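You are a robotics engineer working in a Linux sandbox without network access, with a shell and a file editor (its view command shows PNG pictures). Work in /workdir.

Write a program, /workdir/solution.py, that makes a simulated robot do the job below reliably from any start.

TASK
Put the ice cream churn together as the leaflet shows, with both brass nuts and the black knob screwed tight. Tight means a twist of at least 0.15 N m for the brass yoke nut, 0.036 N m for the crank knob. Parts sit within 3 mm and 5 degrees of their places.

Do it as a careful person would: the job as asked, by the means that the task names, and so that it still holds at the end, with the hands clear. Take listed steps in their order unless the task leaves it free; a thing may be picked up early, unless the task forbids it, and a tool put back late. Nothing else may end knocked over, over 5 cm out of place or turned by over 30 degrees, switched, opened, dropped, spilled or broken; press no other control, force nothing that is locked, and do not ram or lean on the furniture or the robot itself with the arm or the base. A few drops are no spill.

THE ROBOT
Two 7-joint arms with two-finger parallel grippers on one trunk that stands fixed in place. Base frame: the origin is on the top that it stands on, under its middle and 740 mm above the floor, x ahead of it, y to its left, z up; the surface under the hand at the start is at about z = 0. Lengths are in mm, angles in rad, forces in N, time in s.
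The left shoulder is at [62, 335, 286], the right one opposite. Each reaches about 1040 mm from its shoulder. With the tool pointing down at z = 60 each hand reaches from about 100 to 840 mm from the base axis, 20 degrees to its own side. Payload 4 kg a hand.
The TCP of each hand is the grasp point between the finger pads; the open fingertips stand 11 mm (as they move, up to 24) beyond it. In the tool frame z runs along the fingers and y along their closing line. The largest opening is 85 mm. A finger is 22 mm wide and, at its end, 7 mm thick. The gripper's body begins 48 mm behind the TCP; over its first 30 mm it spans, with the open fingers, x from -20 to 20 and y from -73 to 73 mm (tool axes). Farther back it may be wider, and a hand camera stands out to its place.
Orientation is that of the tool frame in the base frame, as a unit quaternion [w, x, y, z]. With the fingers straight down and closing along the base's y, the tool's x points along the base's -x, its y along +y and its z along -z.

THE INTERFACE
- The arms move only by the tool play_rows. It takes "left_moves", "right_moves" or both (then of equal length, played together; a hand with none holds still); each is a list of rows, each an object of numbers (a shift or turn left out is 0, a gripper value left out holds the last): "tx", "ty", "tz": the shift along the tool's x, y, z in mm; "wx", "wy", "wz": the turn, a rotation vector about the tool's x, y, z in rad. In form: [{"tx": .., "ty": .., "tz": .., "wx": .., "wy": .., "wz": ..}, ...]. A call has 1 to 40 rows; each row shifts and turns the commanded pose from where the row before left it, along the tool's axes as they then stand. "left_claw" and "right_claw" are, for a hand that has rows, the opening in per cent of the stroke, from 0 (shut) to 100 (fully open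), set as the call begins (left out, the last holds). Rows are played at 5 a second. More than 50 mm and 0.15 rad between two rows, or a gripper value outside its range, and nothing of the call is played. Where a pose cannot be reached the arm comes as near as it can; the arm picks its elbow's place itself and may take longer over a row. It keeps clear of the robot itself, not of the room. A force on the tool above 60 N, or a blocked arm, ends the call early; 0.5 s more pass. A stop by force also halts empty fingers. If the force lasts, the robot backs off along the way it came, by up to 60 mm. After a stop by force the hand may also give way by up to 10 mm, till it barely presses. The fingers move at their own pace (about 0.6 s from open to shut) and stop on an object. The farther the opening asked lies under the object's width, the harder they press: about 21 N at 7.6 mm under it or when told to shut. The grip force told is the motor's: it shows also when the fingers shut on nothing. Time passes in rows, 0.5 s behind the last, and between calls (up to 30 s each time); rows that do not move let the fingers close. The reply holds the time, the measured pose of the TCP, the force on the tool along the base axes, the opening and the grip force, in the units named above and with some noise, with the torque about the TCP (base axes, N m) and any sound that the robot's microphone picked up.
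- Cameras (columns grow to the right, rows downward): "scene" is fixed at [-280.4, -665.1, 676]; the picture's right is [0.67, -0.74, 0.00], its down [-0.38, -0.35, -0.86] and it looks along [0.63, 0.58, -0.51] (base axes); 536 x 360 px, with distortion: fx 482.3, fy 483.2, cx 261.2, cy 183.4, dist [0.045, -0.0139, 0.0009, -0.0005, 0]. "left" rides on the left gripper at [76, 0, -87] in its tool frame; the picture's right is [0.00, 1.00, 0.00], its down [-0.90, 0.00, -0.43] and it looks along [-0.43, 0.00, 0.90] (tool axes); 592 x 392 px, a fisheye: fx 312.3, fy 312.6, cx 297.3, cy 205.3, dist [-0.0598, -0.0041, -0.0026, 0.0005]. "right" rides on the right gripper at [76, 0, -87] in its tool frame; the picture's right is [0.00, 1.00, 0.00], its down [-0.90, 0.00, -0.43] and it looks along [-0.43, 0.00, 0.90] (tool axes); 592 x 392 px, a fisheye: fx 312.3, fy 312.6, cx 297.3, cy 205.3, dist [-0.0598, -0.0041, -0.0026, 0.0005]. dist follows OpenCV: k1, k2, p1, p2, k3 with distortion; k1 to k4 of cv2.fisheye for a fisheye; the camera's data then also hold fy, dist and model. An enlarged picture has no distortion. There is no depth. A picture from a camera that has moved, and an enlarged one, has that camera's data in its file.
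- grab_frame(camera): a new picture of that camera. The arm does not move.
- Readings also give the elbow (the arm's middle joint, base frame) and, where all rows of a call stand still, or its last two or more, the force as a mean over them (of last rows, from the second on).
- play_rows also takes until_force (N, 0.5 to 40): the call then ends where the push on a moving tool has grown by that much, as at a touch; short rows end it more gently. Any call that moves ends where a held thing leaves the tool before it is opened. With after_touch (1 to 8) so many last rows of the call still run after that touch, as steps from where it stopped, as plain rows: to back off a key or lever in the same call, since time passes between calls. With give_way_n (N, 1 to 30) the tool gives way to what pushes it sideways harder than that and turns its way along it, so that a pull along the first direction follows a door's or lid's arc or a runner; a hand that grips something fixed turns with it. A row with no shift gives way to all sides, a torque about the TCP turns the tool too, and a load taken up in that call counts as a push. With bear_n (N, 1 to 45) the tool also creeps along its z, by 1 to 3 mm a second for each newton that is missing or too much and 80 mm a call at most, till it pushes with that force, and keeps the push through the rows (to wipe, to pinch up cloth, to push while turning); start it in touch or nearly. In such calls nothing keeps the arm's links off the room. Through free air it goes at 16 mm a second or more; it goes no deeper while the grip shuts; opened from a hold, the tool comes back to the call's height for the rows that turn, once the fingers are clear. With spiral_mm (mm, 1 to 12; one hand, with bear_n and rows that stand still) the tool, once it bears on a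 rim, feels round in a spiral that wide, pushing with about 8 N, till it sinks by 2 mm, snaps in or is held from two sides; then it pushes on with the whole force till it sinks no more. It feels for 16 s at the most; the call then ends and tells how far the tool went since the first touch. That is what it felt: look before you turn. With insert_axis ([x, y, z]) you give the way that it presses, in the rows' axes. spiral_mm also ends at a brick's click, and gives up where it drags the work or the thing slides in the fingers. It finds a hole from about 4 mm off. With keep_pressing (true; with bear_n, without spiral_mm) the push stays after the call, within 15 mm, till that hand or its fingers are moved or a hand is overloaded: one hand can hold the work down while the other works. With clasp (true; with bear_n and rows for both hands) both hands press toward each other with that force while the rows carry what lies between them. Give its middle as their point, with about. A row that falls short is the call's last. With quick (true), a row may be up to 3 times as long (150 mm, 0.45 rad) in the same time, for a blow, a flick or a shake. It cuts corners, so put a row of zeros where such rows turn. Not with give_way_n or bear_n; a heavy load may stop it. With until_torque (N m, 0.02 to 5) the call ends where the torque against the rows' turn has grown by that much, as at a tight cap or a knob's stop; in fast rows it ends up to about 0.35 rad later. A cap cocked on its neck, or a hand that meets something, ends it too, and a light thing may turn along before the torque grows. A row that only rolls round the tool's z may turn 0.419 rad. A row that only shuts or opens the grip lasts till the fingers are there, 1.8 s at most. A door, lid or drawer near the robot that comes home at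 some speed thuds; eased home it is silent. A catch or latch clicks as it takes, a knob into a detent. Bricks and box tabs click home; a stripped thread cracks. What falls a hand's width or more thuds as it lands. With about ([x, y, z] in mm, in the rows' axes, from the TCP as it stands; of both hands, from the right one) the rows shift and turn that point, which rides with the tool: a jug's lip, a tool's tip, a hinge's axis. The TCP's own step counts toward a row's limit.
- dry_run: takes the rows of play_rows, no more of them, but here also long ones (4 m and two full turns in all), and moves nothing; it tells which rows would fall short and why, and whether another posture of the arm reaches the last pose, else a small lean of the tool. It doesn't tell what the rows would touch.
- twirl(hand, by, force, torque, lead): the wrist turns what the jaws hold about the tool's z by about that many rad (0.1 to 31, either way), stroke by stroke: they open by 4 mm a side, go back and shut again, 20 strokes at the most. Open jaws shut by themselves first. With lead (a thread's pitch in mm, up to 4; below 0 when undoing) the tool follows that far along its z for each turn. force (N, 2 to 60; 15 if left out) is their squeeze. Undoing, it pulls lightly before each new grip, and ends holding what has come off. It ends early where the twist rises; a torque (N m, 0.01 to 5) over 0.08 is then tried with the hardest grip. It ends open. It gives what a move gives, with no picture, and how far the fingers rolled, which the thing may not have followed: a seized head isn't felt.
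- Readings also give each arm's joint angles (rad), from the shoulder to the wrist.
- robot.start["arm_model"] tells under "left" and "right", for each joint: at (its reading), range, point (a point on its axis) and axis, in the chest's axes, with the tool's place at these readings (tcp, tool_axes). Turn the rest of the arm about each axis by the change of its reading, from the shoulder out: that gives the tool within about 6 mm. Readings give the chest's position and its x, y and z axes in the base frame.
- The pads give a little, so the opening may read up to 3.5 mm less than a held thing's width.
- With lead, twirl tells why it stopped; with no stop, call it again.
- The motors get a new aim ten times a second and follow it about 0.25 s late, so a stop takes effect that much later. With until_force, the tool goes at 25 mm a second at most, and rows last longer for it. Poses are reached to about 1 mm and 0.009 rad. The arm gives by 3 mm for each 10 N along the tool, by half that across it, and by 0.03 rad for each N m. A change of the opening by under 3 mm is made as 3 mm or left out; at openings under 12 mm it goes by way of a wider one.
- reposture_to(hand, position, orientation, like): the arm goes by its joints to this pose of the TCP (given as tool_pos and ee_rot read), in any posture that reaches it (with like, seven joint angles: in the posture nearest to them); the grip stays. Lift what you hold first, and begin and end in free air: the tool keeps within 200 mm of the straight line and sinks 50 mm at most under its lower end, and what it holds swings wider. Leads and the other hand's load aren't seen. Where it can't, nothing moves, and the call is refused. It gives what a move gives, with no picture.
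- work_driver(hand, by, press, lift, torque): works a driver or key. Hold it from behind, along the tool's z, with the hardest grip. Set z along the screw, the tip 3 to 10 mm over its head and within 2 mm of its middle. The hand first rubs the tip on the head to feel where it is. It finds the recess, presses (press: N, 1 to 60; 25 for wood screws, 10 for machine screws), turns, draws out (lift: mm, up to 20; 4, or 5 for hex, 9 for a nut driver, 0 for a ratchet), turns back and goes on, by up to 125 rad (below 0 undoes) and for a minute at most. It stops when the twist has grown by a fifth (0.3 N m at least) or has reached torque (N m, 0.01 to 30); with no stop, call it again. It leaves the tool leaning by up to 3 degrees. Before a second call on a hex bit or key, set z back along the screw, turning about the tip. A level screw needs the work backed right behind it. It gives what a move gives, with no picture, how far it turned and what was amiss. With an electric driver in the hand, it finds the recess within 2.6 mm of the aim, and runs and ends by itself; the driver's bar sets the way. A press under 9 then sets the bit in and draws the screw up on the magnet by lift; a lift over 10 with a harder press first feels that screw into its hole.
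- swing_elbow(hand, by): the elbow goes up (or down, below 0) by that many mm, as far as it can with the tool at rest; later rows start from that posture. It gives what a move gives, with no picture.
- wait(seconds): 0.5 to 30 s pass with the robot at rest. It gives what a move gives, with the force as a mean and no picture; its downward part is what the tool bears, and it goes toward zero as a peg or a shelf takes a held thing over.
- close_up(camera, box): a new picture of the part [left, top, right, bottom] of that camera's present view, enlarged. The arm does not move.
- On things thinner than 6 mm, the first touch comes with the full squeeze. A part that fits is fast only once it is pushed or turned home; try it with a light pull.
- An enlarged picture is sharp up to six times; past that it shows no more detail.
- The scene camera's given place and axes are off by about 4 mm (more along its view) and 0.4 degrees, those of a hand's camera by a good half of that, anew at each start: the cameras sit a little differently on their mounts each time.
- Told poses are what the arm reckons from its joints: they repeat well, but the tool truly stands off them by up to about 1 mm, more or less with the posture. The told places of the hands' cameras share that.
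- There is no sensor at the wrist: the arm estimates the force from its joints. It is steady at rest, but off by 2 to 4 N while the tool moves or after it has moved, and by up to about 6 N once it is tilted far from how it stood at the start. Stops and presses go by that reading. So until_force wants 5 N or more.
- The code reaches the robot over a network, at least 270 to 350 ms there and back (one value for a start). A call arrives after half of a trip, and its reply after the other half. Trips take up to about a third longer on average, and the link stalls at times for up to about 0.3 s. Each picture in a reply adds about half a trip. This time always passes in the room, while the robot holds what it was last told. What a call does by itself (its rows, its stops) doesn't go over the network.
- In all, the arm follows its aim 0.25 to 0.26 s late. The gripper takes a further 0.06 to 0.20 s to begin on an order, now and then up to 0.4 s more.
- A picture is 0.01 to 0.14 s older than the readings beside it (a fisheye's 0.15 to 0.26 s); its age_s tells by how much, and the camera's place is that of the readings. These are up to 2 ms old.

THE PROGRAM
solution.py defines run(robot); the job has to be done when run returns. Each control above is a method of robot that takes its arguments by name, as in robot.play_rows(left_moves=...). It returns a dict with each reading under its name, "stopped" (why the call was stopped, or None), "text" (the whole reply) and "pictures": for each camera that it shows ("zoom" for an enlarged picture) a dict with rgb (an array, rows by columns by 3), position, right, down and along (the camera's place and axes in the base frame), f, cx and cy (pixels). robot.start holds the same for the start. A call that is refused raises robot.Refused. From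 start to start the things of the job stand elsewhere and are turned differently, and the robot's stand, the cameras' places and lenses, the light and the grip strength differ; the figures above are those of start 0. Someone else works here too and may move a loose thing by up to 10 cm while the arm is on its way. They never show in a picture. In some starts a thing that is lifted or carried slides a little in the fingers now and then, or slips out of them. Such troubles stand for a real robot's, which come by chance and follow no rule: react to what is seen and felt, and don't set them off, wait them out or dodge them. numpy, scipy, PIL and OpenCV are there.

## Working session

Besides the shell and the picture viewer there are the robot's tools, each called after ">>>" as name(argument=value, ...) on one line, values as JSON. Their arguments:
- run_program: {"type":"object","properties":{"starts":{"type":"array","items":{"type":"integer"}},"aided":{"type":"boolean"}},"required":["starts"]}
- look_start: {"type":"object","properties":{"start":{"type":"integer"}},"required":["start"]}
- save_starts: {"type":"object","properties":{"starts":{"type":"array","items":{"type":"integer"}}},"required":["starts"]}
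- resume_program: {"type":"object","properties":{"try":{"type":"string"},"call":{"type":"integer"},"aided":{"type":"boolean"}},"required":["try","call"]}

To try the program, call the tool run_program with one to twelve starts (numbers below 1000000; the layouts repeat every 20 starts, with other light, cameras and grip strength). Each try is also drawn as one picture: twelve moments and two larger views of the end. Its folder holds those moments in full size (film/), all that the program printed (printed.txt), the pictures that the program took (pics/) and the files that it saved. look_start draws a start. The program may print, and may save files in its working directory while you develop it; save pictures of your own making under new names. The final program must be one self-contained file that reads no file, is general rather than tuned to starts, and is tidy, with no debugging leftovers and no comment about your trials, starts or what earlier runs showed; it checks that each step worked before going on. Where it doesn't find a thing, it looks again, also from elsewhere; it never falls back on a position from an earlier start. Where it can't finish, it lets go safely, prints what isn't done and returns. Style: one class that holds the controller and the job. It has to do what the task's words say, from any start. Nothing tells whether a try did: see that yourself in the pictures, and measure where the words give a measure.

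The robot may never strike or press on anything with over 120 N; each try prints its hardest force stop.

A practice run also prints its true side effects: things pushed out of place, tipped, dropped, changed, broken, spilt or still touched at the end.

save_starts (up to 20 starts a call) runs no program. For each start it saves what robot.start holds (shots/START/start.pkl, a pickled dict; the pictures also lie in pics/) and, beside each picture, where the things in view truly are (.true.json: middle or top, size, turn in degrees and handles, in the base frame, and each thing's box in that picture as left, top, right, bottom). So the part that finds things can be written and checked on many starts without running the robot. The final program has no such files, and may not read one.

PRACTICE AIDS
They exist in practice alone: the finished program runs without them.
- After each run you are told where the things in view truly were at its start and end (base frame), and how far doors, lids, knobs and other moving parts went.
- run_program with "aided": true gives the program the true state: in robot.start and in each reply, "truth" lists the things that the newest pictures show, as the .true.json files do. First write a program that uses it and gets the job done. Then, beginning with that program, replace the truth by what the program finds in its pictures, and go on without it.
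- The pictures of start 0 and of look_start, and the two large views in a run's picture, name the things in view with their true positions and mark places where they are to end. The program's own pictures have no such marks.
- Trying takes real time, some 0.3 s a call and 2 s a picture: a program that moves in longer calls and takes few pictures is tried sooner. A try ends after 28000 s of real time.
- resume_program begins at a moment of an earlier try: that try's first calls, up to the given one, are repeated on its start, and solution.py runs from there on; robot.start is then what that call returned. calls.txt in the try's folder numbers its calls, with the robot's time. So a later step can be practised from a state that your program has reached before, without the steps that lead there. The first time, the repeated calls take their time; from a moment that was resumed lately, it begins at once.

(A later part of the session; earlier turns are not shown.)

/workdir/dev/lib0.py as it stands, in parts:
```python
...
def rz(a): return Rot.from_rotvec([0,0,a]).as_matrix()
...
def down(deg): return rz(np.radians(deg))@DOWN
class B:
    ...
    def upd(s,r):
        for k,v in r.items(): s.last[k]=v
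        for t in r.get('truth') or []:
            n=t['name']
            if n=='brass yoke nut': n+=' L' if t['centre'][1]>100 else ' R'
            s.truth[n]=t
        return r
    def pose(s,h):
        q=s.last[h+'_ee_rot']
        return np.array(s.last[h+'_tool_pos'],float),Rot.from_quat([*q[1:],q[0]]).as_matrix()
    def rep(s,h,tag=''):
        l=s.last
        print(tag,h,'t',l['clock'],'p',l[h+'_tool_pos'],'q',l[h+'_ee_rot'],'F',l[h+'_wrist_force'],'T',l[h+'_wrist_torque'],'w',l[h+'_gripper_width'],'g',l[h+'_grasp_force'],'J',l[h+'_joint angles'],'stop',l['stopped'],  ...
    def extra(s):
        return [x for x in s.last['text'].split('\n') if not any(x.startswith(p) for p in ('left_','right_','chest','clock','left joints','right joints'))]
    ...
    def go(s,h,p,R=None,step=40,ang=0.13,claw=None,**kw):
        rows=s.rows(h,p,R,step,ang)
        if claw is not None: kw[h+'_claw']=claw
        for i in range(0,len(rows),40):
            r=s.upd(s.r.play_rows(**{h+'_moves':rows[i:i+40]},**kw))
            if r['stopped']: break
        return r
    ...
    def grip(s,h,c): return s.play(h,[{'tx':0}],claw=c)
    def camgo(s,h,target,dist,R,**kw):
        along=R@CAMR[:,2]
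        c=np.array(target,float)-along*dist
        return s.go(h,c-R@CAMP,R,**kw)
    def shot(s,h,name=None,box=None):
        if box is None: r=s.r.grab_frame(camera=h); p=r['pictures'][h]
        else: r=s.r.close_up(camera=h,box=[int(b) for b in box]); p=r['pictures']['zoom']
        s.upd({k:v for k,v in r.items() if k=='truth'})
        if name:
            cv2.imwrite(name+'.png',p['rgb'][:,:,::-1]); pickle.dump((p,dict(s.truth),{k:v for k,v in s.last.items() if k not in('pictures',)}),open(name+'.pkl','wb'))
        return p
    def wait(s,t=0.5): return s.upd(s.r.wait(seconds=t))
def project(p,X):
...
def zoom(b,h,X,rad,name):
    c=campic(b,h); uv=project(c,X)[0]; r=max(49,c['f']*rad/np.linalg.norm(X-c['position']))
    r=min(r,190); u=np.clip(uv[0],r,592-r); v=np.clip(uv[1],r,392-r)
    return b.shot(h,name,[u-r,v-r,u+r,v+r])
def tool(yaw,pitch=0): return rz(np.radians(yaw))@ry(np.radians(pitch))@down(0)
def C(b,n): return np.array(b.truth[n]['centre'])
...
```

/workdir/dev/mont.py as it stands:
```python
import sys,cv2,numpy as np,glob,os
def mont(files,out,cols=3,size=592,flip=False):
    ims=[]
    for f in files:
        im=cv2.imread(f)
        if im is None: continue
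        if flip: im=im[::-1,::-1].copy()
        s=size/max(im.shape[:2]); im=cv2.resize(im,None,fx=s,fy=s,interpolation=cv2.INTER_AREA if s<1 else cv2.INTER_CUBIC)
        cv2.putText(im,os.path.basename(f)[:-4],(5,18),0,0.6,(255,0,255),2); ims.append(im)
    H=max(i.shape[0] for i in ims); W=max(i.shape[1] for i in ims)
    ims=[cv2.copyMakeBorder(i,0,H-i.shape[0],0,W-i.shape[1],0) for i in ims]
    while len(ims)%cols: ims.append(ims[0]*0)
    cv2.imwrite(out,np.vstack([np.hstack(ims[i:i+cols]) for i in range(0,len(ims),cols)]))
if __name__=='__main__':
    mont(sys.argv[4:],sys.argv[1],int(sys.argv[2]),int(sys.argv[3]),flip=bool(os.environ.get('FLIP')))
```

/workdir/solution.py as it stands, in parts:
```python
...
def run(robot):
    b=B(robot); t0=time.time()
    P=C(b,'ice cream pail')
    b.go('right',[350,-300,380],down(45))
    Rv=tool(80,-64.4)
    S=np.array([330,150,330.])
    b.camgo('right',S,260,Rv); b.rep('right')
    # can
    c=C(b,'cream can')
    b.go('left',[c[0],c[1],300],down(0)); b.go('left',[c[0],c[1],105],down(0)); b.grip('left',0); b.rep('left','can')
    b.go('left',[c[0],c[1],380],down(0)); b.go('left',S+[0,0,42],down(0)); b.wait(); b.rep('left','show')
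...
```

View /workdir/tmp/a.png

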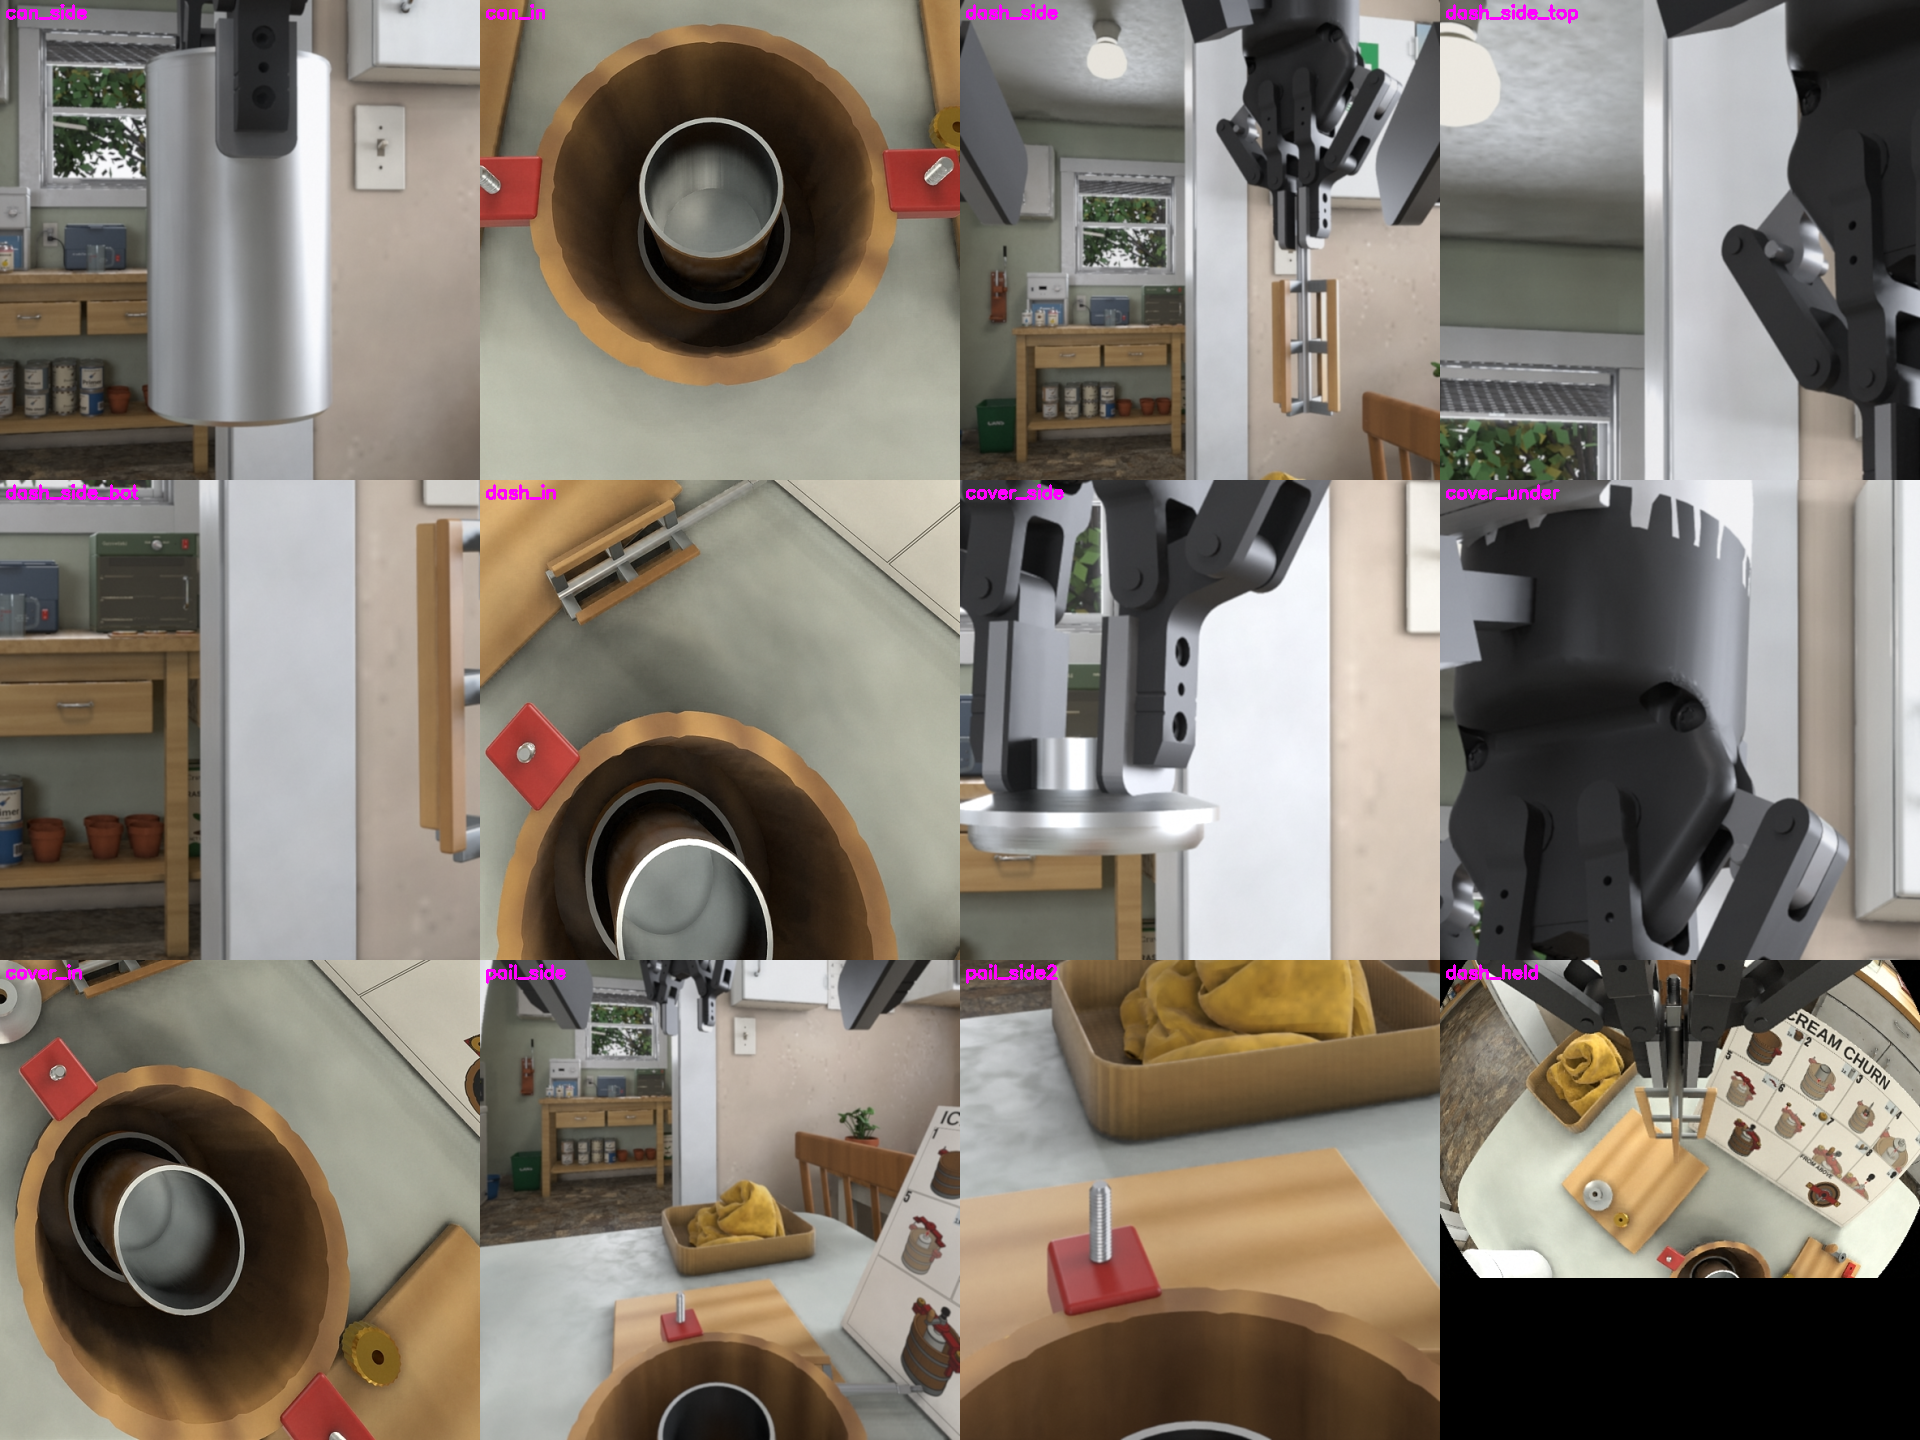

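```bash
cd /workdir; cat > dev/k0.py <<'EOF'
import pickle,numpy as np
from scipy.spatial.transform import Rotation as Rot
np.set_printoptions(precision=2,suppress=True,linewidth=160)
for st in (0,5,13):
  s=pickle.load(open(f'shots/{st}/start.pkl','rb'))
  print(s['chest position'],s['chest axes'])
  for h in ('left','right'):
    m=s['arm_model'][h]
    P=np.array(m['point']+[m['tcp']]);A=np.array(m['axis']+m['tool_axes'])
    for j in range(7):
        R=Rot.from_rotvec(-m['at'][j]*A[j]).as_matrix()
        P[j+1:]=(P[j+1:]-P[j])@R.T+P[j]; A[j+1:]=A[j+1:]@R.T
    if st==0: print(h,P.tolist().__repr__()[:0],P.round(1).tolist(),A.round(2).tolist(),sep='\n')
    else: print(P[[1,3,5,7]].round(1).tolist())
for st in range(20):
  s=pickle.load(open(f'shots/{st}/start.pkl','rb'))
  print(st,s['left_tool_pos'],s['left_ee_rot'],s['left_joint angles'],s['right_tool_pos'],s['right_joint angles'],[s['pictures']['left'][k] for k in ('f','cx','cy')],s['pictures']['left']['rgb'].shape[:2],s['chest position'])
EOF
python3 dev/k0.py
```

```text
[0.0, 0.1, 285.9] [[1.0, 0.0004, 0.0], [-0.0004, 1.0, 0.0], [0.0, 0.0, 1.0]]
left

[[60.0, 330.0, -128.3], [60.0, 335.4, -0.0], [60.0, 341.7, 210.4], [60.0, 335.3, 420.8], [59.9, 329.0, 629.2], [60.0, 328.9, 735.1], [60.0, 328.6, 902.5], [60.1, 328.5, 1044.6]]
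[[0.0, 0.0, -1.0], [-0.0, 1.0, 0.0], [-0.0, -0.0, 1.0], [-0.0, 1.0, 0.0], [-0.0, 0.0, 1.0], [-0.0, 1.0, 0.0], [0.0, -0.0, 1.0], [-1.0, -0.0, 0.0], [0.0, -1.0, -0.0], [0.0, -0.0, 1.0]]
right

[[60.0, -330.0, -128.3], [60.0, -335.4, 0.0], [60.0, -341.7, 210.4], [60.1, -335.4, 420.8], [60.1, -329.0, 629.2], [60.1, -328.8, 735.2], [60.1, -328.6, 902.7], [60.1, -328.5, 1044.7]]
[[0.0, 0.0, 1.0], [0.0, 1.0, 0.0], [-0.0, 0.0, -1.0], [0.0, 1.0, -0.0], [-0.0, -0.0, -1.0], [0.0, 1.0, -0.0], [-0.0, -0.0, -1.0], [-1.0, -0.0, 0.0], [0.0, -1.0, -0.0], [0.0, 0.0, 1.0]]
[0.1, 0.0, 285.7] [[1.0, 0.0004, 0.0], [-0.0004, 1.0, 0.0], [0.0, 0.0, 1.0]]
[[60.0, 335.4, 0.0], [60.0, 335.4, 420.8], [60.0, 328.8, 735.2], [60.0, 328.7, 1044.7]]
[[60.0, -335.4, 0.0], [60.0, -335.4, 420.8], [60.0, -328.9, 735.2], [60.0, -328.7, 1044.7]]
[0.1, 0.0, 285.7] [[1.0, 0.0, 0.0], [0.0, 1.0, 0.0], [0.0, 0.0, 1.0]]
[[60.0, 335.3, 0.0], [60.0, 335.4, 420.8], [60.0, 328.9, 735.1], [60.0, 328.7, 1044.6]]
[[60.0, -335.4, 0.0], [60.0, -335.4, 420.8], [60.0, -328.9, 735.1], [60.0, -328.7, 1044.6]]
0 [457.9, 49.1, 391.3] [0.001, -0.002, 1.0, 0.0] [0.476, 0.442, -0.25, 1.035, 0.106, 1.676, 2.449] [414.6, -351.7, 337.6] [2.009, -0.668, 1.319, 1.67, 0.648, 1.646, 2.442] [312.3, 297.3, 205.3] (392, 592) [0.0, 0.1, 285.9]
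1 [352.0, 131.4, 378.6] [0.001, 0.0, 1.0, 0.0] [0.199, 0.115, -0.454, 1.518, 0.052, 1.518, 2.489] [479.2, -256.2, 319.2] [-0.593, 0.595, -1.332, 1.457, 0.578, 1.531, 2.426] [312.3, 297.3, 205.3] (392, 592) [0.1, 0.0, 285.8]
2 [432.2, 330.3, 360.5] [0.001, -0.001, 1.0, 0.0] [-0.944, 0.456, -1.443, 1.504, 0.452, 1.573, 2.656] [376.0, 4.4, 381.7] [0.826, 0.354, 0.024, 1.182, -0.009, 1.607, 2.337] [312.3, 297.3, 205.3] (392, 592) [0.3, -0.0, 285.8]
3 [415.6, 350.1, 369.3] [0.001, -0.002, 1.0, -0.001] [1.967, -0.529, 1.408, 1.58, 0.522, 1.642, 2.599] [376.2, -11.4, 344.7] [0.777, 0.328, -0.012, 1.337, 0.002, 1.475, 2.351] [312.3, 297.3, 205.3] (392, 592) [-0.1, -0.0, 285.8]
4 [454.5, 388.7, 292.6] [0.0, -0.004, 1.0, -0.001] [0.543, 0.304, 0.927, 1.658, -0.251, 1.306, -2.721] [376.0, -22.6, 292.5] [0.735, 0.333, -0.049, 1.503, 0.017, 1.306, 2.358] [312.3, 297.3, 205.3] (392, 592) [-0.1, 0.0, 285.7]
5 [501.0, 377.8, 333.1] [0.0, -0.001, 1.0, 0.001] [0.552, 0.429, 1.031, 1.412, -0.365, 1.503, -2.681] [440.9, -129.4, 298.1] [0.005, 0.386, -0.693, 1.503, 0.25, 1.344, 2.424] [312.3, 297.3, 205.3] (392, 592) [0.1, 0.0, 285.7]
6 [386.2, 250.5, 338.1] [0.001, -0.001, 1.0, 0.0] [2.197, -0.565, 1.328, 1.721, 0.548, 1.571, 2.229] [374.3, -40.1, 338.1] [0.606, 0.288, -0.188, 1.422, 0.054, 1.436, 2.346] [312.3, 297.3, 205.3] (392, 592) [-0.1, 0.2, 285.6]
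7 [380.4, 259.1, 370.7] [0.001, 0.0, 1.0, 0.0] [2.093, -0.466, 1.323, 1.648, 0.452, 1.611, 2.363] [428.7, -165.4, 340.1] [-0.197, 0.328, -0.859, 1.475, 0.248, 1.452, 2.477] [312.3, 297.3, 205.3] (392, 592) [-0.1, -0.2, 285.9]
8 [395.0, 236.1, 334.2] [0.0, 0.0, 1.0, 0.001] [-0.251, 0.129, -0.595, 1.656, 0.075, 1.377, 2.787] [364.1, -94.8, 364.1] [0.384, 0.188, -0.337, 1.478, 0.063, 1.485, 2.421] [312.3, 297.3, 205.3] (392, 592) [-0.0, -0.1, 285.8]
9 [419.8, 188.2, 373.8] [0.0, -0.001, 1.0, 0.0] [-0.14, 0.23, -0.663, 1.433, 0.141, 1.527, 2.623] [426.3, -172.4, 369.9] [-0.258, 0.321, -0.934, 1.405, 0.255, 1.541, 2.484] [312.3, 297.3, 205.3] (392, 592) [0.0, 0.0, 285.6]
10 [466.7, 279.0, 346.6] [0.001, -0.001, 1.0, -0.001] [-0.654, 0.482, -1.248, 1.435, 0.456, 1.543, 2.573] [442.2, -125.4, 301.7] [0.014, 0.391, -0.695, 1.485, 0.253, 1.356, 2.416] [312.3, 297.3, 205.3] (392, 592) [-0.0, 0.1, 285.8]
11 [412.4, 203.6, 324.6] [0.001, 0.0, 1.0, -0.001] [-0.581, 0.445, -1.36, 1.6, 0.438, 1.452, 2.328] [442.7, -122.6, 288.9] [0.068, 0.389, -0.621, 1.511, 0.232, 1.316, 2.431] [312.3, 297.3, 205.3] (392, 592) [0.1, -0.2, 285.7]
12 [373.7, 268.0, 362.7] [0.001, 0.0, 1.0, 0.001] [0.054, 0.021, -0.141, 1.66, 0.003, 1.459, 2.946] [443.2, -119.6, 317.3] [0.04, 0.387, -0.681, 1.433, 0.243, 1.407, 2.417] [312.3, 297.3, 205.3] (392, 592) [0.1, 0.0, 285.7]
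13 [384.1, 252.2, 308.2] [0.0, 0.003, 1.0, 0.001] [2.292, -0.759, 1.225, 1.806, 0.707, 1.628, 2.016] [355.3, -124.1, 380.8] [0.175, 0.138, -0.506, 1.492, 0.066, 1.529, 2.463] [312.3, 297.3, 205.3] (392, 592) [0.1, 0.0, 285.7]
14 [423.9, 641.4, 320.8] [0.0, -0.001, 1.0, 0.0] [-0.501, 0.414, 0.332, 1.304, -0.133, 1.447, -2.32] [375.1, 28.4, 359.3] [0.84, 0.398, -0.01, 1.189, 0.003, 1.555, 2.292] [312.3, 297.3, 205.3] (392, 592) [-0.0, -0.1, 285.9]
15 [363.4, 97.2, 387.9] [0.0, 0.0, 1.0, 0.0] [0.363, 0.182, -0.361, 1.408, 0.065, 1.562, 2.423] [475.0, -264.5, 309.9] [-0.536, 0.456, -1.056, 1.503, 0.4, 1.412, 2.604] [312.3, 297.3, 205.3] (392, 592) [0.1, 0.1, 285.8]
16 [395.2, 235.5, 376.3] [0.0, -0.001, 1.0, 0.0] [-0.442, 0.143, -0.829, 1.531, 0.105, 1.513, 2.754] [352.1, -132.6, 373.5] [0.192, 0.115, -0.454, 1.536, 0.051, 1.501, 2.496] [312.3, 297.3, 205.3] (392, 592) [0.0, -0.1, 285.8]
17 [400.8, 426.5, 299.9] [0.001, 0.0, 1.0, 0.0] [0.717, 0.218, 1.218, 1.773, -0.213, 1.297, -2.59] [376.6, -16.1, 306.1] [0.756, 0.333, -0.03, 1.456, 0.009, 1.349, 2.354] [312.3, 297.3, 205.3] (392, 592) [0.1, 0.1, 285.7]
18 [443.8, 314.7, 307.4] [0.0, -0.004, 1.0, 0.003] [-0.86, 0.668, -1.59, 1.614, 0.674, 1.552, 2.381] [437.1, -141.3, 314.3] [-0.031, 0.353, -0.703, 1.494, 0.232, 1.377, 2.459] [312.3, 297.3, 205.3] (392, 592) [-0.1, 0.1, 285.8]
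19 [377.1, 262.1, 350.0] [-0.001, 0.001, 1.0, 0.0] [2.145, -0.579, 1.26, 1.714, 0.546, 1.62, 2.231] [360.6, -106.0, 362.3] [0.29, 0.171, -0.422, 1.508, 0.07, 1.477, 2.429] [312.3, 297.3, 205.3] (392, 592) [-0.0, -0.1, 285.8]
```

```bash
cd /workdir; cat >> dev/lib0.py <<'EOF'
def zyz(M):
    b=np.arccos(np.clip(M[...,2,2],-1,1)); a=np.arctan2(M[...,1,2],M[...,0,2]); c=np.arctan2(M[...,2,1],-M[...,2,0])
    one=np.stack([a,b,c],-1); two=np.stack([a+np.pi,-b,c+np.pi],-1)
    return (np.stack([one,two],-2)+np.pi)%(2*np.pi)-np.pi
LIM=np.array([3.054,2.199,3.054,2.53,3.054,2.042,3.054])
def ik(h,p,R,sw):
    sg=1 if h=='left' else -1
    S=np.array([60,330*sg,285.8]); W=np.array(p)-309.5*R[:,2]; L1,L2=420.8,314.4
    d=np.linalg.norm(W-S); n=(W-S)/d; a=(L1**2-L2**2+d*d)/(2*d); rho=np.sqrt(max(L1**2-a*a,1))
    up=np.array([0,0,1.])-n*n[2]; up/=np.linalg.norm(up); side=np.cross(up,n)*sg
    E=S+a*n+rho*(np.cos(sw)*up+np.sin(sw)*side)
    u=(E-S)/np.linalg.norm(E-S); f=(W-E)/np.linalg.norm(W-E); y=np.cross(u,f); y/=np.linalg.norm(y)
    R3=np.c_[np.cross(y,u),y,u]; R4=np.c_[np.cross(y,f),y,f]; q4=np.arccos(u@f)
    A=zyz(R3); Bq=zyz(R4.T@R@rz(np.pi))
    s=np.array([-sg,1,sg,1,sg,1,sg])
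    return np.array([np.r_[A[i],q4,Bq[j]]*s for i in range(2) for j in range(2)])
def best(h,ps,Rs,now):
    out=[]
    for sw in np.radians(np.arange(-45,76,15)):
        Q=np.array([ik(h,p,R,sw) for p,R in zip(ps,Rs)])
        for k in range(4):
            q=Q[:,k]
            if len(q)>1 and np.abs(np.diff(q,axis=0)).max()>3: continue
            m=(LIM-np.abs(q)).min(0)
            out.append((-np.minimum(m,0.5).sum()*2+0.4*abs(sw-0.3)+0.05*np.abs(q[0]-now).sum()+100*(m.min()<0),q[0],m.min()))
    return min(out,key=lambda o:o[0])
def fly(b,h,p,R,then=(),tag=''):
    c,q,m=best(h,[p]+[t[0] for t in then],[R]+[t[1] for t in then],np.array(b.last[h+'_joint angles']))
    x=Rot.from_matrix(R).as_quat(); t0=b.last['clock']
    try: b.upd(b.r.reposture_to(hand=h,position=[float(v) for v in p],orientation=[float(v) for v in (x[3],*x[:3])],like=[float(v) for v in q]))
    except b.r.Refused as e: print('REFUSED',e); return
    P,Rm=b.pose(h)
    print('fly',tag,h,'dt %.1f'%(b.last['clock']-t0),'err',P-p,Rot.from_matrix(Rm@R.T).as_rotvec()*1000,'like',q,'dq',np.array(b.last[h+'_joint angles'])-q,'m %.2f'%m,b.extra())
def err(b,h,p,R,tag=''):
    P,Rm=b.pose(h); print('  ',tag,'err',P-p,Rot.from_matrix(Rm@R.T).as_rotvec()*1000,'F',b.last[h+'_wrist_force'],'J',b.last[h+'_joint angles'])
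EOF
cat > dev/e1.py <<'EOF'
def run(robot):
    b=B(robot); t0=time.time()
    P=C(b,'ice cream pail')
    fly(b,'right',[350,-300,380],down(45))
    for y in (0,90,180,270):
        p=np.array([P[0],P[1],330]); R=down(y)
        fly(b,'left',p,R,tag=str(y))
        b.wait(); err(b,'left',p,R,'wait')
        p=p-[0,0,130]
        b.go('left',p,R); err(b,'left',p,R,'down'); b.wait(); err(b,'left',p,R,'wait')
        for i in range(2):
            b.go('left',p,R); b.wait(); err(b,'left',p,R,'corr')
        b.go('left',p+[0,0,130],R)
    S=np.array([330,200,350.])
    fly(b,'left',S,down(0))
    fly(b,'right',[330,-200,400],tool(90,-64.4))
    b.camgo('right',S+[0,0,110],400,tool(90,-64.4)); b.wait(); b.rep('right'); b.rep('left')
    zoom(b,'right',S+[0,0,110],170,'g_side')
    b.grip('left',0); b.wait(); zoom(b,'right',S+[0,0,30],80,'g_side0'); b.shot('left','f0')
    b.go('left',S,down(90)); b.wait(); b.rep('left'); zoom(b,'right',S+[0,0,30],80,'g_front0')
    for c in (30,50,75,100):
        b.grip('left',c); b.wait(); b.rep('left'); zoom(b,'right',S+[0,0,30],80,f'g_front{c}');  b.shot('left',f'f{c}')
    zoom(b,'right',S+[0,0,110],170,'g_front')
    print(time.time()-t0)
EOF
cat dev/lib0.py dev/e1.py > solution.py
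```

```text
(no output)
```

>>> run_program(starts=[5], aided=true)

```text
start 5: the program ran to its end; ended at 140 s after 66 calls; force stops 0; side effects: none; picture: runs/007_start5/film.png
truly, at the start (base frame, mm): ice cream pail middle [305.0, 63.0, 72.0], turned 91.0 degrees; cream can middle [460.0, 370.0, 63.0], turned -22.0 degrees; ice cream dasher middle [467.0, 262.0, 92.0], turned 97.0 degrees; can cover middle [300.0, 319.0, 21.0], turned -169.0 degrees; churn yoke middle [357.0, -235.0, 27.0], turned 0.0 degrees; ice cream crank middle [458.0, -157.0, 30.0], turned 88.0 degrees; brass yoke nut middle [294.0, 254.0, 18.0], turned -10.0 degrees; brass yoke nut middle [365.0, -78.0, 18.0], turned 53.0 degrees; crank knob middle [267.0, -86.0, 24.0], turned 55.0 degrees; right churn board middle [355.0, -175.0, 5.0], turned -90.0 degrees; churn leaflet middle [615.0, 60.0, 133.0], turned -90.0 degrees; small yellow t-shirt middle [483.0, 530.0, 38.0], its own corners (two of the hem, then the upper outer ends) [[483.0, 518.0, 27.0], [497.0, 536.0, 5.0], [424.0, 552.0, 5.0], [565.0, 570.0, 7.0]], the middle of its top edge [490.0, 591.0, 5.0], 18% lying open; ironing basket middle [480.0, 537.0, 23.0], turned 0.0 degrees; left churn board middle [368.0, 292.0, 5.0], turned -93.0 degrees
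truly, at the end (base frame, mm): ice cream pail middle [305.0, 63.0, 72.0], turned 91.0 degrees; cream can middle [460.0, 370.0, 63.0], turned -22.0 degrees; ice cream dasher middle [467.0, 262.0, 92.0], turned 97.0 degrees; can cover middle [300.0, 319.0, 21.0], turned -169.0 degrees; churn yoke middle [357.0, -235.0, 27.0], turned 0.0 degrees; ice cream crank middle [458.0, -157.0, 30.0], turned 88.0 degrees; brass yoke nut middle [294.0, 254.0, 18.0], turned -10.0 degrees; brass yoke nut middle [365.0, -78.0, 18.0], turned 53.0 degrees; crank knob middle [267.0, -86.0, 24.0], turned 55.0 degrees; left churn board middle [368.0, 292.0, 5.0], turned -93.0 degrees; churn leaflet middle [615.0, 60.0, 133.0], turned -90.0 degrees
, 1.0] J [0.119, 0.408, -0.941, 1.915, 0.384, 1.011, -1.229]
fly 270 left dt 5.5 err [-0.1 -0.1 -0.3] [ 2.83 -2.83  1.41] like [-0.01  0.22 -1.03  1.64  0.19  1.39 -2.62] dq [ 0.1   0.01  0.11 -0.02 -0.   -0.    0.02] m 0.43 []
   wait err [-0.1 -0.1 -0.3] [ 2.83 -2.83  0.  ] F [-0.3, -0.8, 0.7] J [0.086, 0.229, -0.923, 1.621, 0.188, 1.386, -2.602]
   down err [-0.6  0.2 -0.1] [-2.83  2.83  0.  ] F [1.3, 0.0, 1.3] J [0.157, 0.386, -0.878, 1.916, 0.346, 0.998, -2.759]
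   wait err [-0.5  0.3  0.2] [-4.24  1.41  0.  ] F [1.3, 0.0, 1.5] J [0.157, 0.386, -0.878, 1.916, 0.346, 0.997, -2.759]
   corr err [ 0.2 -0.4  0.2] [-5.66  2.83  0.  ] F [1.3, 0.5, 1.2] J [0.159, 0.387, -0.876, 1.913, 0.347, 0.998, -2.759]
   corr err [ 0.2 -0.5  0.2] [ 1.41 -4.24  0.  ] F [2.3, 0.4, 0.5] J [0.169, 0.386, -0.873, 1.913, 0.354, 1.002, -2.772]
fly  left dt 15.8 err [ 0.1 -0.1 -0.5] [-4.  0.  2.] like [-1.18  0.17 -1.83  1.75  0.16  1.44  2.47] dq [ 0.15 -0.01  0.2  -0.02 -0.   -0.01  0.05] m 0.59 []
fly  right dt 5.3 err [-0.2 -0.4  0.2] [ 0.25  0.75 -1.2 ] like [-1.49  0.22 -1.17  2.04 -0.84  1.51 -0.99] dq [ 0.07  0.02  0.09 -0.02  0.02  0.01  0.01] m 0.49 []
 right t 113.8 p [329.4, -88.3, 490.2] q [0.376, -0.598, 0.599, 0.377] F [-2.5, 1.3, -3.7] T [0.49, -0.24, -0.52] w 85.1 g 0.0 J [-1.457, -0.15, -1.124, 1.885, -1.175, 1.785, -1.182] stop None []
 left t 113.8 p [330.1, 199.9, 349.6] q [0.0, -0.001, 1.0, -0.002] F [0.9, -0.5, 1.2] T [0.13, -0.17, 0.07] w 85.1 g 0.0 J [-1.026, 0.161, -1.628, 1.723, 0.161, 1.428, 2.515] stop None []
 left t 123.5 p [329.9, 200.4, 349.8] q [0.0, -0.705, 0.71, 0.0] F [1.4, -0.3, 0.8] T [0.09, 0.01, -0.05] w 0.0 g 29.1 J [-0.967, -0.002, -1.375, 1.723, -0.002, 1.419, 1.169] stop None []
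 left t 126.8 p [329.8, 200.4, 349.7] q [0.0, -0.705, 0.71, 0.0] F [1.4, -0.1, 0.7] T [0.07, 0.0, -0.05] w 26.0 g 0.1 J [-0.967, -0.002, -1.375, 1.723, -0.002, 1.419, 1.169] stop None []
 left t 130.6 p [329.8, 200.4, 349.7] q [0.0, -0.705, 0.71, 0.0] F [1.5, -0.2, 0.8] T [0.08, 0.03, -0.05] w 42.8 g 0.1 J [-0.967, -0.002, -1.375, 1.723, -0.002, 1.419, 1.168] stop None []
 left t 134.3 p [329.8, 200.4, 349.6] q [0.0, -0.705, 0.71, 0.0] F [1.6, -0.4, 0.6] T [0.12, 0.03, -0.05] w 64.0 g 0.1 J [-0.967, -0.002, -1.375, 1.723, -0.002, 1.419, 1.168] stop None []
 left t 138.0 p [329.8, 200.4, 349.6] q [0.0, -0.705, 0.71, 0.0] F [1.5, -0.3, 0.8] T [0.09, 0.01, -0.05] w 84.7 g 0.1 J [-0.967, -0.002, -1.375, 1.723, -0.002, 1.419, 1.168] stop None []
63.70165681838989
```

```bash
cd /workdir; d=$(ls -d runs/* | tail -1); cd $d; head -c 3500 printed.txt; cat > ../../dev/grid.py <<'EOF'
import sys,pickle,cv2,numpy as np
from scipy.spatial.transform import Rotation as Rot
exec(open('/workdir/dev/lib0.py').read())
def ortho(p,origin,ex,ey,xr,yr,res):
    xs=np.arange(xr[0],xr[1],res); ys=np.arange(yr[1],yr[0],-res); X,Y=np.meshgrid(xs,ys)
    P=np.array(origin)+X.reshape(-1,1)*ex+Y.reshape(-1,1)*ey
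    uv=project(p,P).astype(np.float32).reshape(*X.shape,2)
    return cv2.remap(p['rgb'][:,:,::-1].copy(),uv[...,0],uv[...,1],cv2.INTER_CUBIC)
def grid(im,xr,yr,res,step):
    for x in range(int(np.ceil(xr[0]/step))*step,int(xr[1]),step):
        u=int((x-xr[0])/res); im[::4,u]=(0,255,255); cv2.putText(im,str(x),(u+1,10),0,0.35,(0,0,255),1)
    for y in range(int(np.ceil(yr[0]/step))*step,int(yr[1]),step):
        v=min(int((yr[1]-y)/res),len(im)-1); im[v,::4]=(0,255,255); cv2.putText(im,str(y),(0,v-1),0,0.35,(0,0,255),1)
    return im
def toolpose(l,h):
    q=l[h+'_ee_rot']; return np.array(l[h+'_tool_pos']),Rot.from_quat([*q[1:],q[0]]).as_matrix()
EOF
python3 -c "
exec(open('../../dev/grid.py').read())
ims=[]
for n,ax,xr,yr,res in [('g_side',0,(-110,130),(-30,290),.5),('g_front',1,(-110,110),(-30,290),.5),('g_front0',1,(-80,80),(-30,98),.2)]:
    p,t,l=pickle.load(open(n+'.pkl','rb')); o,R=toolpose(l,'left')
    im=ortho(p,o,R[:,ax],-R[:,2],xr,yr,res); im=(255*(im/255.)**.6).astype(np.uint8); ims.append(grid(im,xr,yr,res,20 if res>.3 else 10))
a=np.hstack(ims); ims=[]
for n in ('g_front30','g_front100'):
    xr,yr,res=(-86,86),(-30,98),.2
    p,t,l=pickle.load(open(n+'.pkl','rb')); o,R=toolpose(l,'left')
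    im=ortho(p,o,R[:,1],-R[:,2],xr,yr,res); im=(255*(im/255.)**.6).astype(np.uint8); ims.append(grid(im,xr,yr,res,10))
cv2.imwrite('../../tmp/a.png',np.vstack([a,np.hstack(ims)]))
"
```

```text
fly  right dt 14.9 err [-0.3 -0.1 -0.6] [1.85 0.77 4.95] like [ 0.1  -0.05 -0.    1.68 -0.    1.52 -2.46] dq [-0.08  0.   -0.07  0.   -0.01 -0.    0.02] m 0.52 []
fly 0 left dt 14.7 err [ 0.3 -0.5 -0.3] [-2.  2.  0.] like [-0.01  0.22 -1.03  1.64  0.19  1.39  2.09] dq [ 0.03  0.04  0.02 -0.02  0.03  0.   -0.01] m 0.65 []
   wait err [ 0.3 -0.4 -0.3] [-2.  2.  0.] F [0.8, -0.9, 0.9] J [0.024, 0.253, -1.011, 1.62, 0.215, 1.389, 2.082]
   down err [-0.1  0.5  0.5] [0. 4. 0.] F [0.1, -0.5, 1.2] J [0.133, 0.403, -0.92, 1.911, 0.374, 1.012, 1.925]
   wait err [-0.5  0.7  0.6] [-2.  2.  0.] F [0.4, -0.9, 0.3] J [0.131, 0.4, -0.922, 1.915, 0.372, 1.011, 1.925]
   corr err [ 0.4  0.1 -0.5] [ 6. -4.  0.] F [1.7, 0.6, 1.8] J [0.145, 0.403, -0.915, 1.913, 0.382, 1.012, 1.913]
   corr err [ 0.5 -0.1  0.6] [-2.  2.  0.] F [1.5, 1.0, 1.1] J [0.133, 0.403, -0.92, 1.911, 0.374, 1.011, 1.925]
fly 90 left dt 5.5 err [-0.1  0.2 -0.4] [0.   2.83 1.41] like [-0.01  0.22 -1.03  1.64  0.19  1.39  0.52] dq [ 0.05  0.03  0.05 -0.02  0.02  0.   -0.  ] m 0.65 []
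   wait err [ 0.   0.2 -0.4] [0.   2.83 1.41] F [-0.5, 0.6, 0.3] J [0.037, 0.246, -0.988, 1.621, 0.206, 1.389, 0.52]
   down err [-0.4 -0.3  0.9] [1.41 4.24 1.41] F [1.2, -0.2, 1.4] J [0.155, 0.393, -0.89, 1.909, 0.358, 1.011, 0.367]
   wait err [-0.1 -0.2  0.7] [0.   2.83 1.41] F [1.0, 0.0, 1.5] J [0.154, 0.393, -0.89, 1.911, 0.358, 1.007, 0.367]
   corr err [-0.1 -0.2 -0.4] [0.   2.83 1.41] F [0.5, 0.0, 1.4] J [0.155, 0.394, -0.888, 1.913, 0.36, 1.004, 0.365]
   corr err [ 0.3 -0.2  0.4] [ 1.41 -9.89  1.41] F [-0.3, 0.3, 0.3] J [0.161, 0.386, -0.887, 1.92, 0.367, 0.998, 0.358]
fly 180 left dt 5.6 err [-0.1  0.2 -0.5] [-2.  2. -2.] like [-0.01  0.22 -1.03  1.64  0.19  1.39 -1.05] dq [ 0.02  0.04  0.01 -0.02  0.03  0.   -0.01] m 0.65 []
   wait err [-0.1  0.2 -0.5] [-2.  2. -2.] F [0.0, -0.5, 1.7] J [0.012, 0.253, -1.023, 1.623, 0.216, 1.388, -1.058]
   down err [ 0.4 -0.1 -0.2] [ 6. -2.  0.] F [1.1, -0.4, 1.1] J [0.131, 0.41, -0.935, 1.911, 0.393, 1.018, -1.239]
   wait err [ 0.2 -0.1  0.6] [ 4. -4.  0.] F [0.9, -0.6, 0.6] J [0.129, 0.407, -0.935, 1.911, 0.391, 1.016, -1.237]
   corr err [ 0.5  0.  -0.4] [-4.  2.  0.] F [0.8, 0.1, 1.3] J [0.12, 0.41, -0.939, 1.915, 0.386, 1.009, -1.229]
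   corr err [-0.1  0.4 -0.3] [-4.  2.  0.] F [-0.3, 0.2, 1.0] J [0.119, 0.408, -0.941, 1.915, 0.384, 1.011, -1.229]
fly 270 left dt 5.5 err [-0.1 -0.1 -0.3] [ 2.83 -2.83  1.41] like [-0.01  0.22 -1.03  1.64  0.19  1.39 -2.62] dq [ 0.1   0.01  0.11 -0.02 -0.   -0.    0.02] m 0.43 []
   wait err [-0.1 -0.1 -0.3] [ 2.83 -2.83  0.  ] F [-0.3, -0.8, 0.7] J [0.086, 0.229, -0.923, 1.621, 0.188, 1.386, -2.602]
   down err [-0.6  0.2 -0.1] [-2.83  2.83  0.  ] F [1.3, 0.0, 1.3] J [0.157, 0.386, -0.878, 1.916, 0.346, 0.998, -2.759]
   wait err [-0.5  0.3  0.2] [-4.24  1.41  0.  ] F [1.3, 0.0, 1.5] J [0.157, 0.386, -0.878, 1.916, 0.346, 0.997, -2.759]
   corr err [ 0.2 -0.4  0.2] [-5.66  2.83  0.  ] F [1.3, 0.5, 1.2] J [0.159, 0.387, -0.876, 1.913, 0.347, 0.998, -2.759]
   corr err [ 0.2 -0.5  0.2] [ 1.41 -4.24  0.  ] F [2.3, 0.4, 0.5] J [0.169, 0.386, -0.873, 1.913, 0.354, 1.002, -2.772]
fly  left dt 15.8 err [ 0.1 -0.1 -0.5] [-4.  0.  2.] like [-1.18  0.17 -1.83  1.75  0.16  1.44  2.47] dq [ 0.15 -0.01  0.2  -0.02 -0.   -0.01  0.05] m 0.59 []
fly  right dt 5.3 err [-0.2 -0.4  0.2] [ 0.25  0.75 -1.2 ] like [-1.49  0.22 -1.17  2.04 -0.84  1.51 -0.99] dq [ 0.07  0.02  0.09 -0.02  0.02  0.01  0.01] m 0.49 []
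 right t 113.8 p [329.4, -88
```

View /workdir/tmp/a.png

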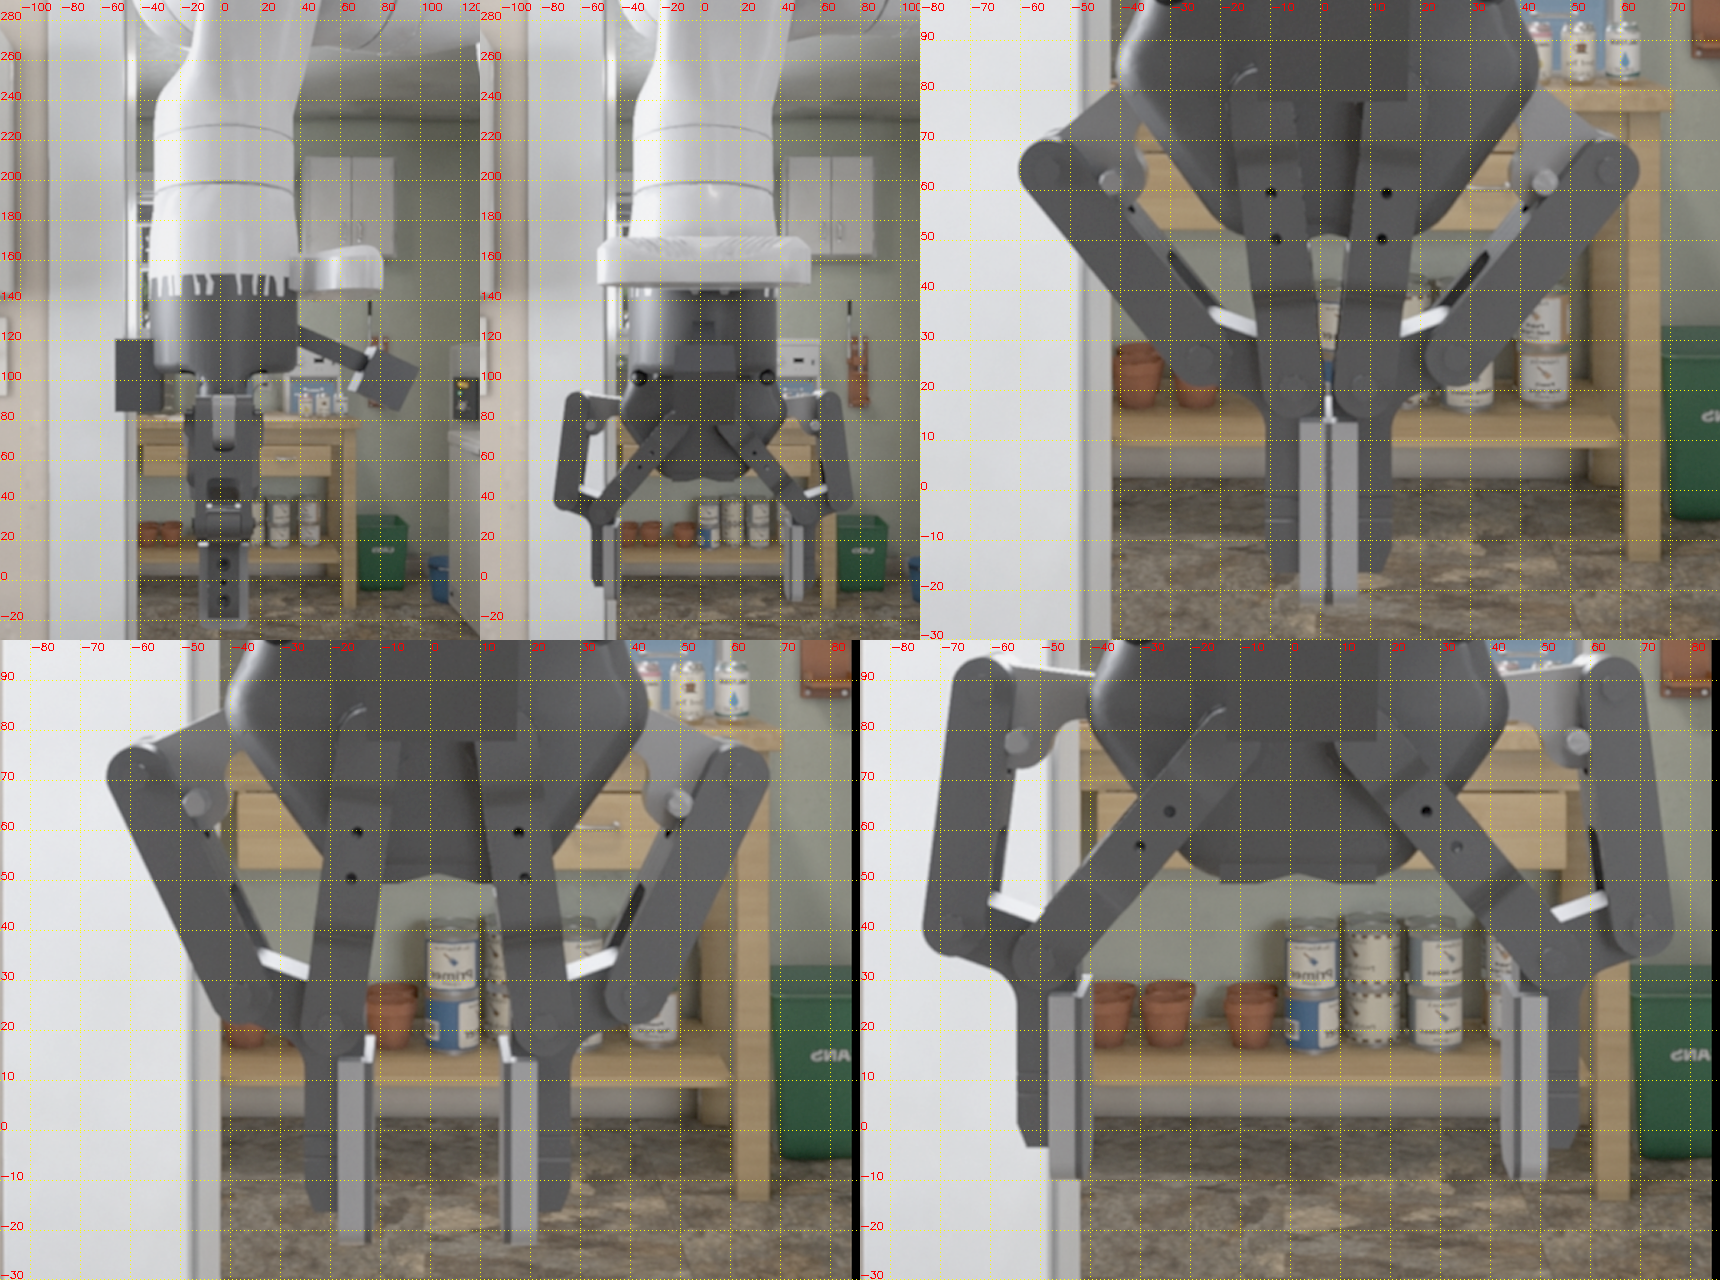

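```bash
cd /workdir
python3 -c "
exec(open('dev/grid.py').read())
def L(r,n): return pickle.load(open(f'runs/{r}/{n}.pkl','rb'))
ims=[]
def side(r,n,o,xr,yr,res,step):
    p,t,l=L(r,n); o=np.array(o,float); d=o-p['position']; ex=np.cross(d,[0,0,1]); ex/=np.linalg.norm(ex)
    return grid(ortho(p,o,ex,np.array([0,0,1.]),xr,yr,res),xr,yr,res,step)
def top(r,n,o,yaw,xr,yr,res,step):
    p,t,l=L(r,n); R=rz(np.radians(yaw))
    return grid(ortho(p,o,R[:,0],R[:,1],xr,yr,res),xr,yr,res,step)
A='005_start0';Bq='006_start5'
r1=[side(A,'dash_obl_top',[355,164,9],(-15,15),(110,170),.1,5),side(A,'dash_obl_bot',[355,164,9],(-35,35),(-20,100),.2,10),top(A,'dash_top',[355,164,89],-110,(-30,30),(-30,30),.1,5),top(A,'crank_top',[446,-227,12],-88,(-45,45),(-30,30),.1,5)]
p,t,l=L(Bq,'cover_side'); o=np.array(l['left_tool_pos'])
r2=[side(Bq,'cover_side',o,(-40,40),(-45,5),.1,5),top(A,'yoke_top',[396,-363,32],142,(-110,110),(-50,50),.2,10)]
r3=[top(A,'pail_top',[293,-42,120],21,(-110,110),(-75,75),.25,10),side(Bq,'pail_side2',[303.5,151,0],(-30,30),(90,150),.1,5), top(A,'nut_top',[252,160,26],0,(-20,20),(-30,30),.1,5)]
rows=[np.hstack([i[:min(j.shape[0] for j in r)] for i in r]) for r in (r1,r2,r3)]
W=max(r.shape[1] for r in rows)
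cv2.imwrite('tmp/a.png',np.vstack([cv2.copyMakeBorder(r,0,0,0,W-r.shape[1],0) for r in rows]))
"; cd runs/005_start0; FLIP=1 python3 ../../dev/mont.py ../../tmp/b.png 1 500 knob_obl.png
```

```text
(no output)
```

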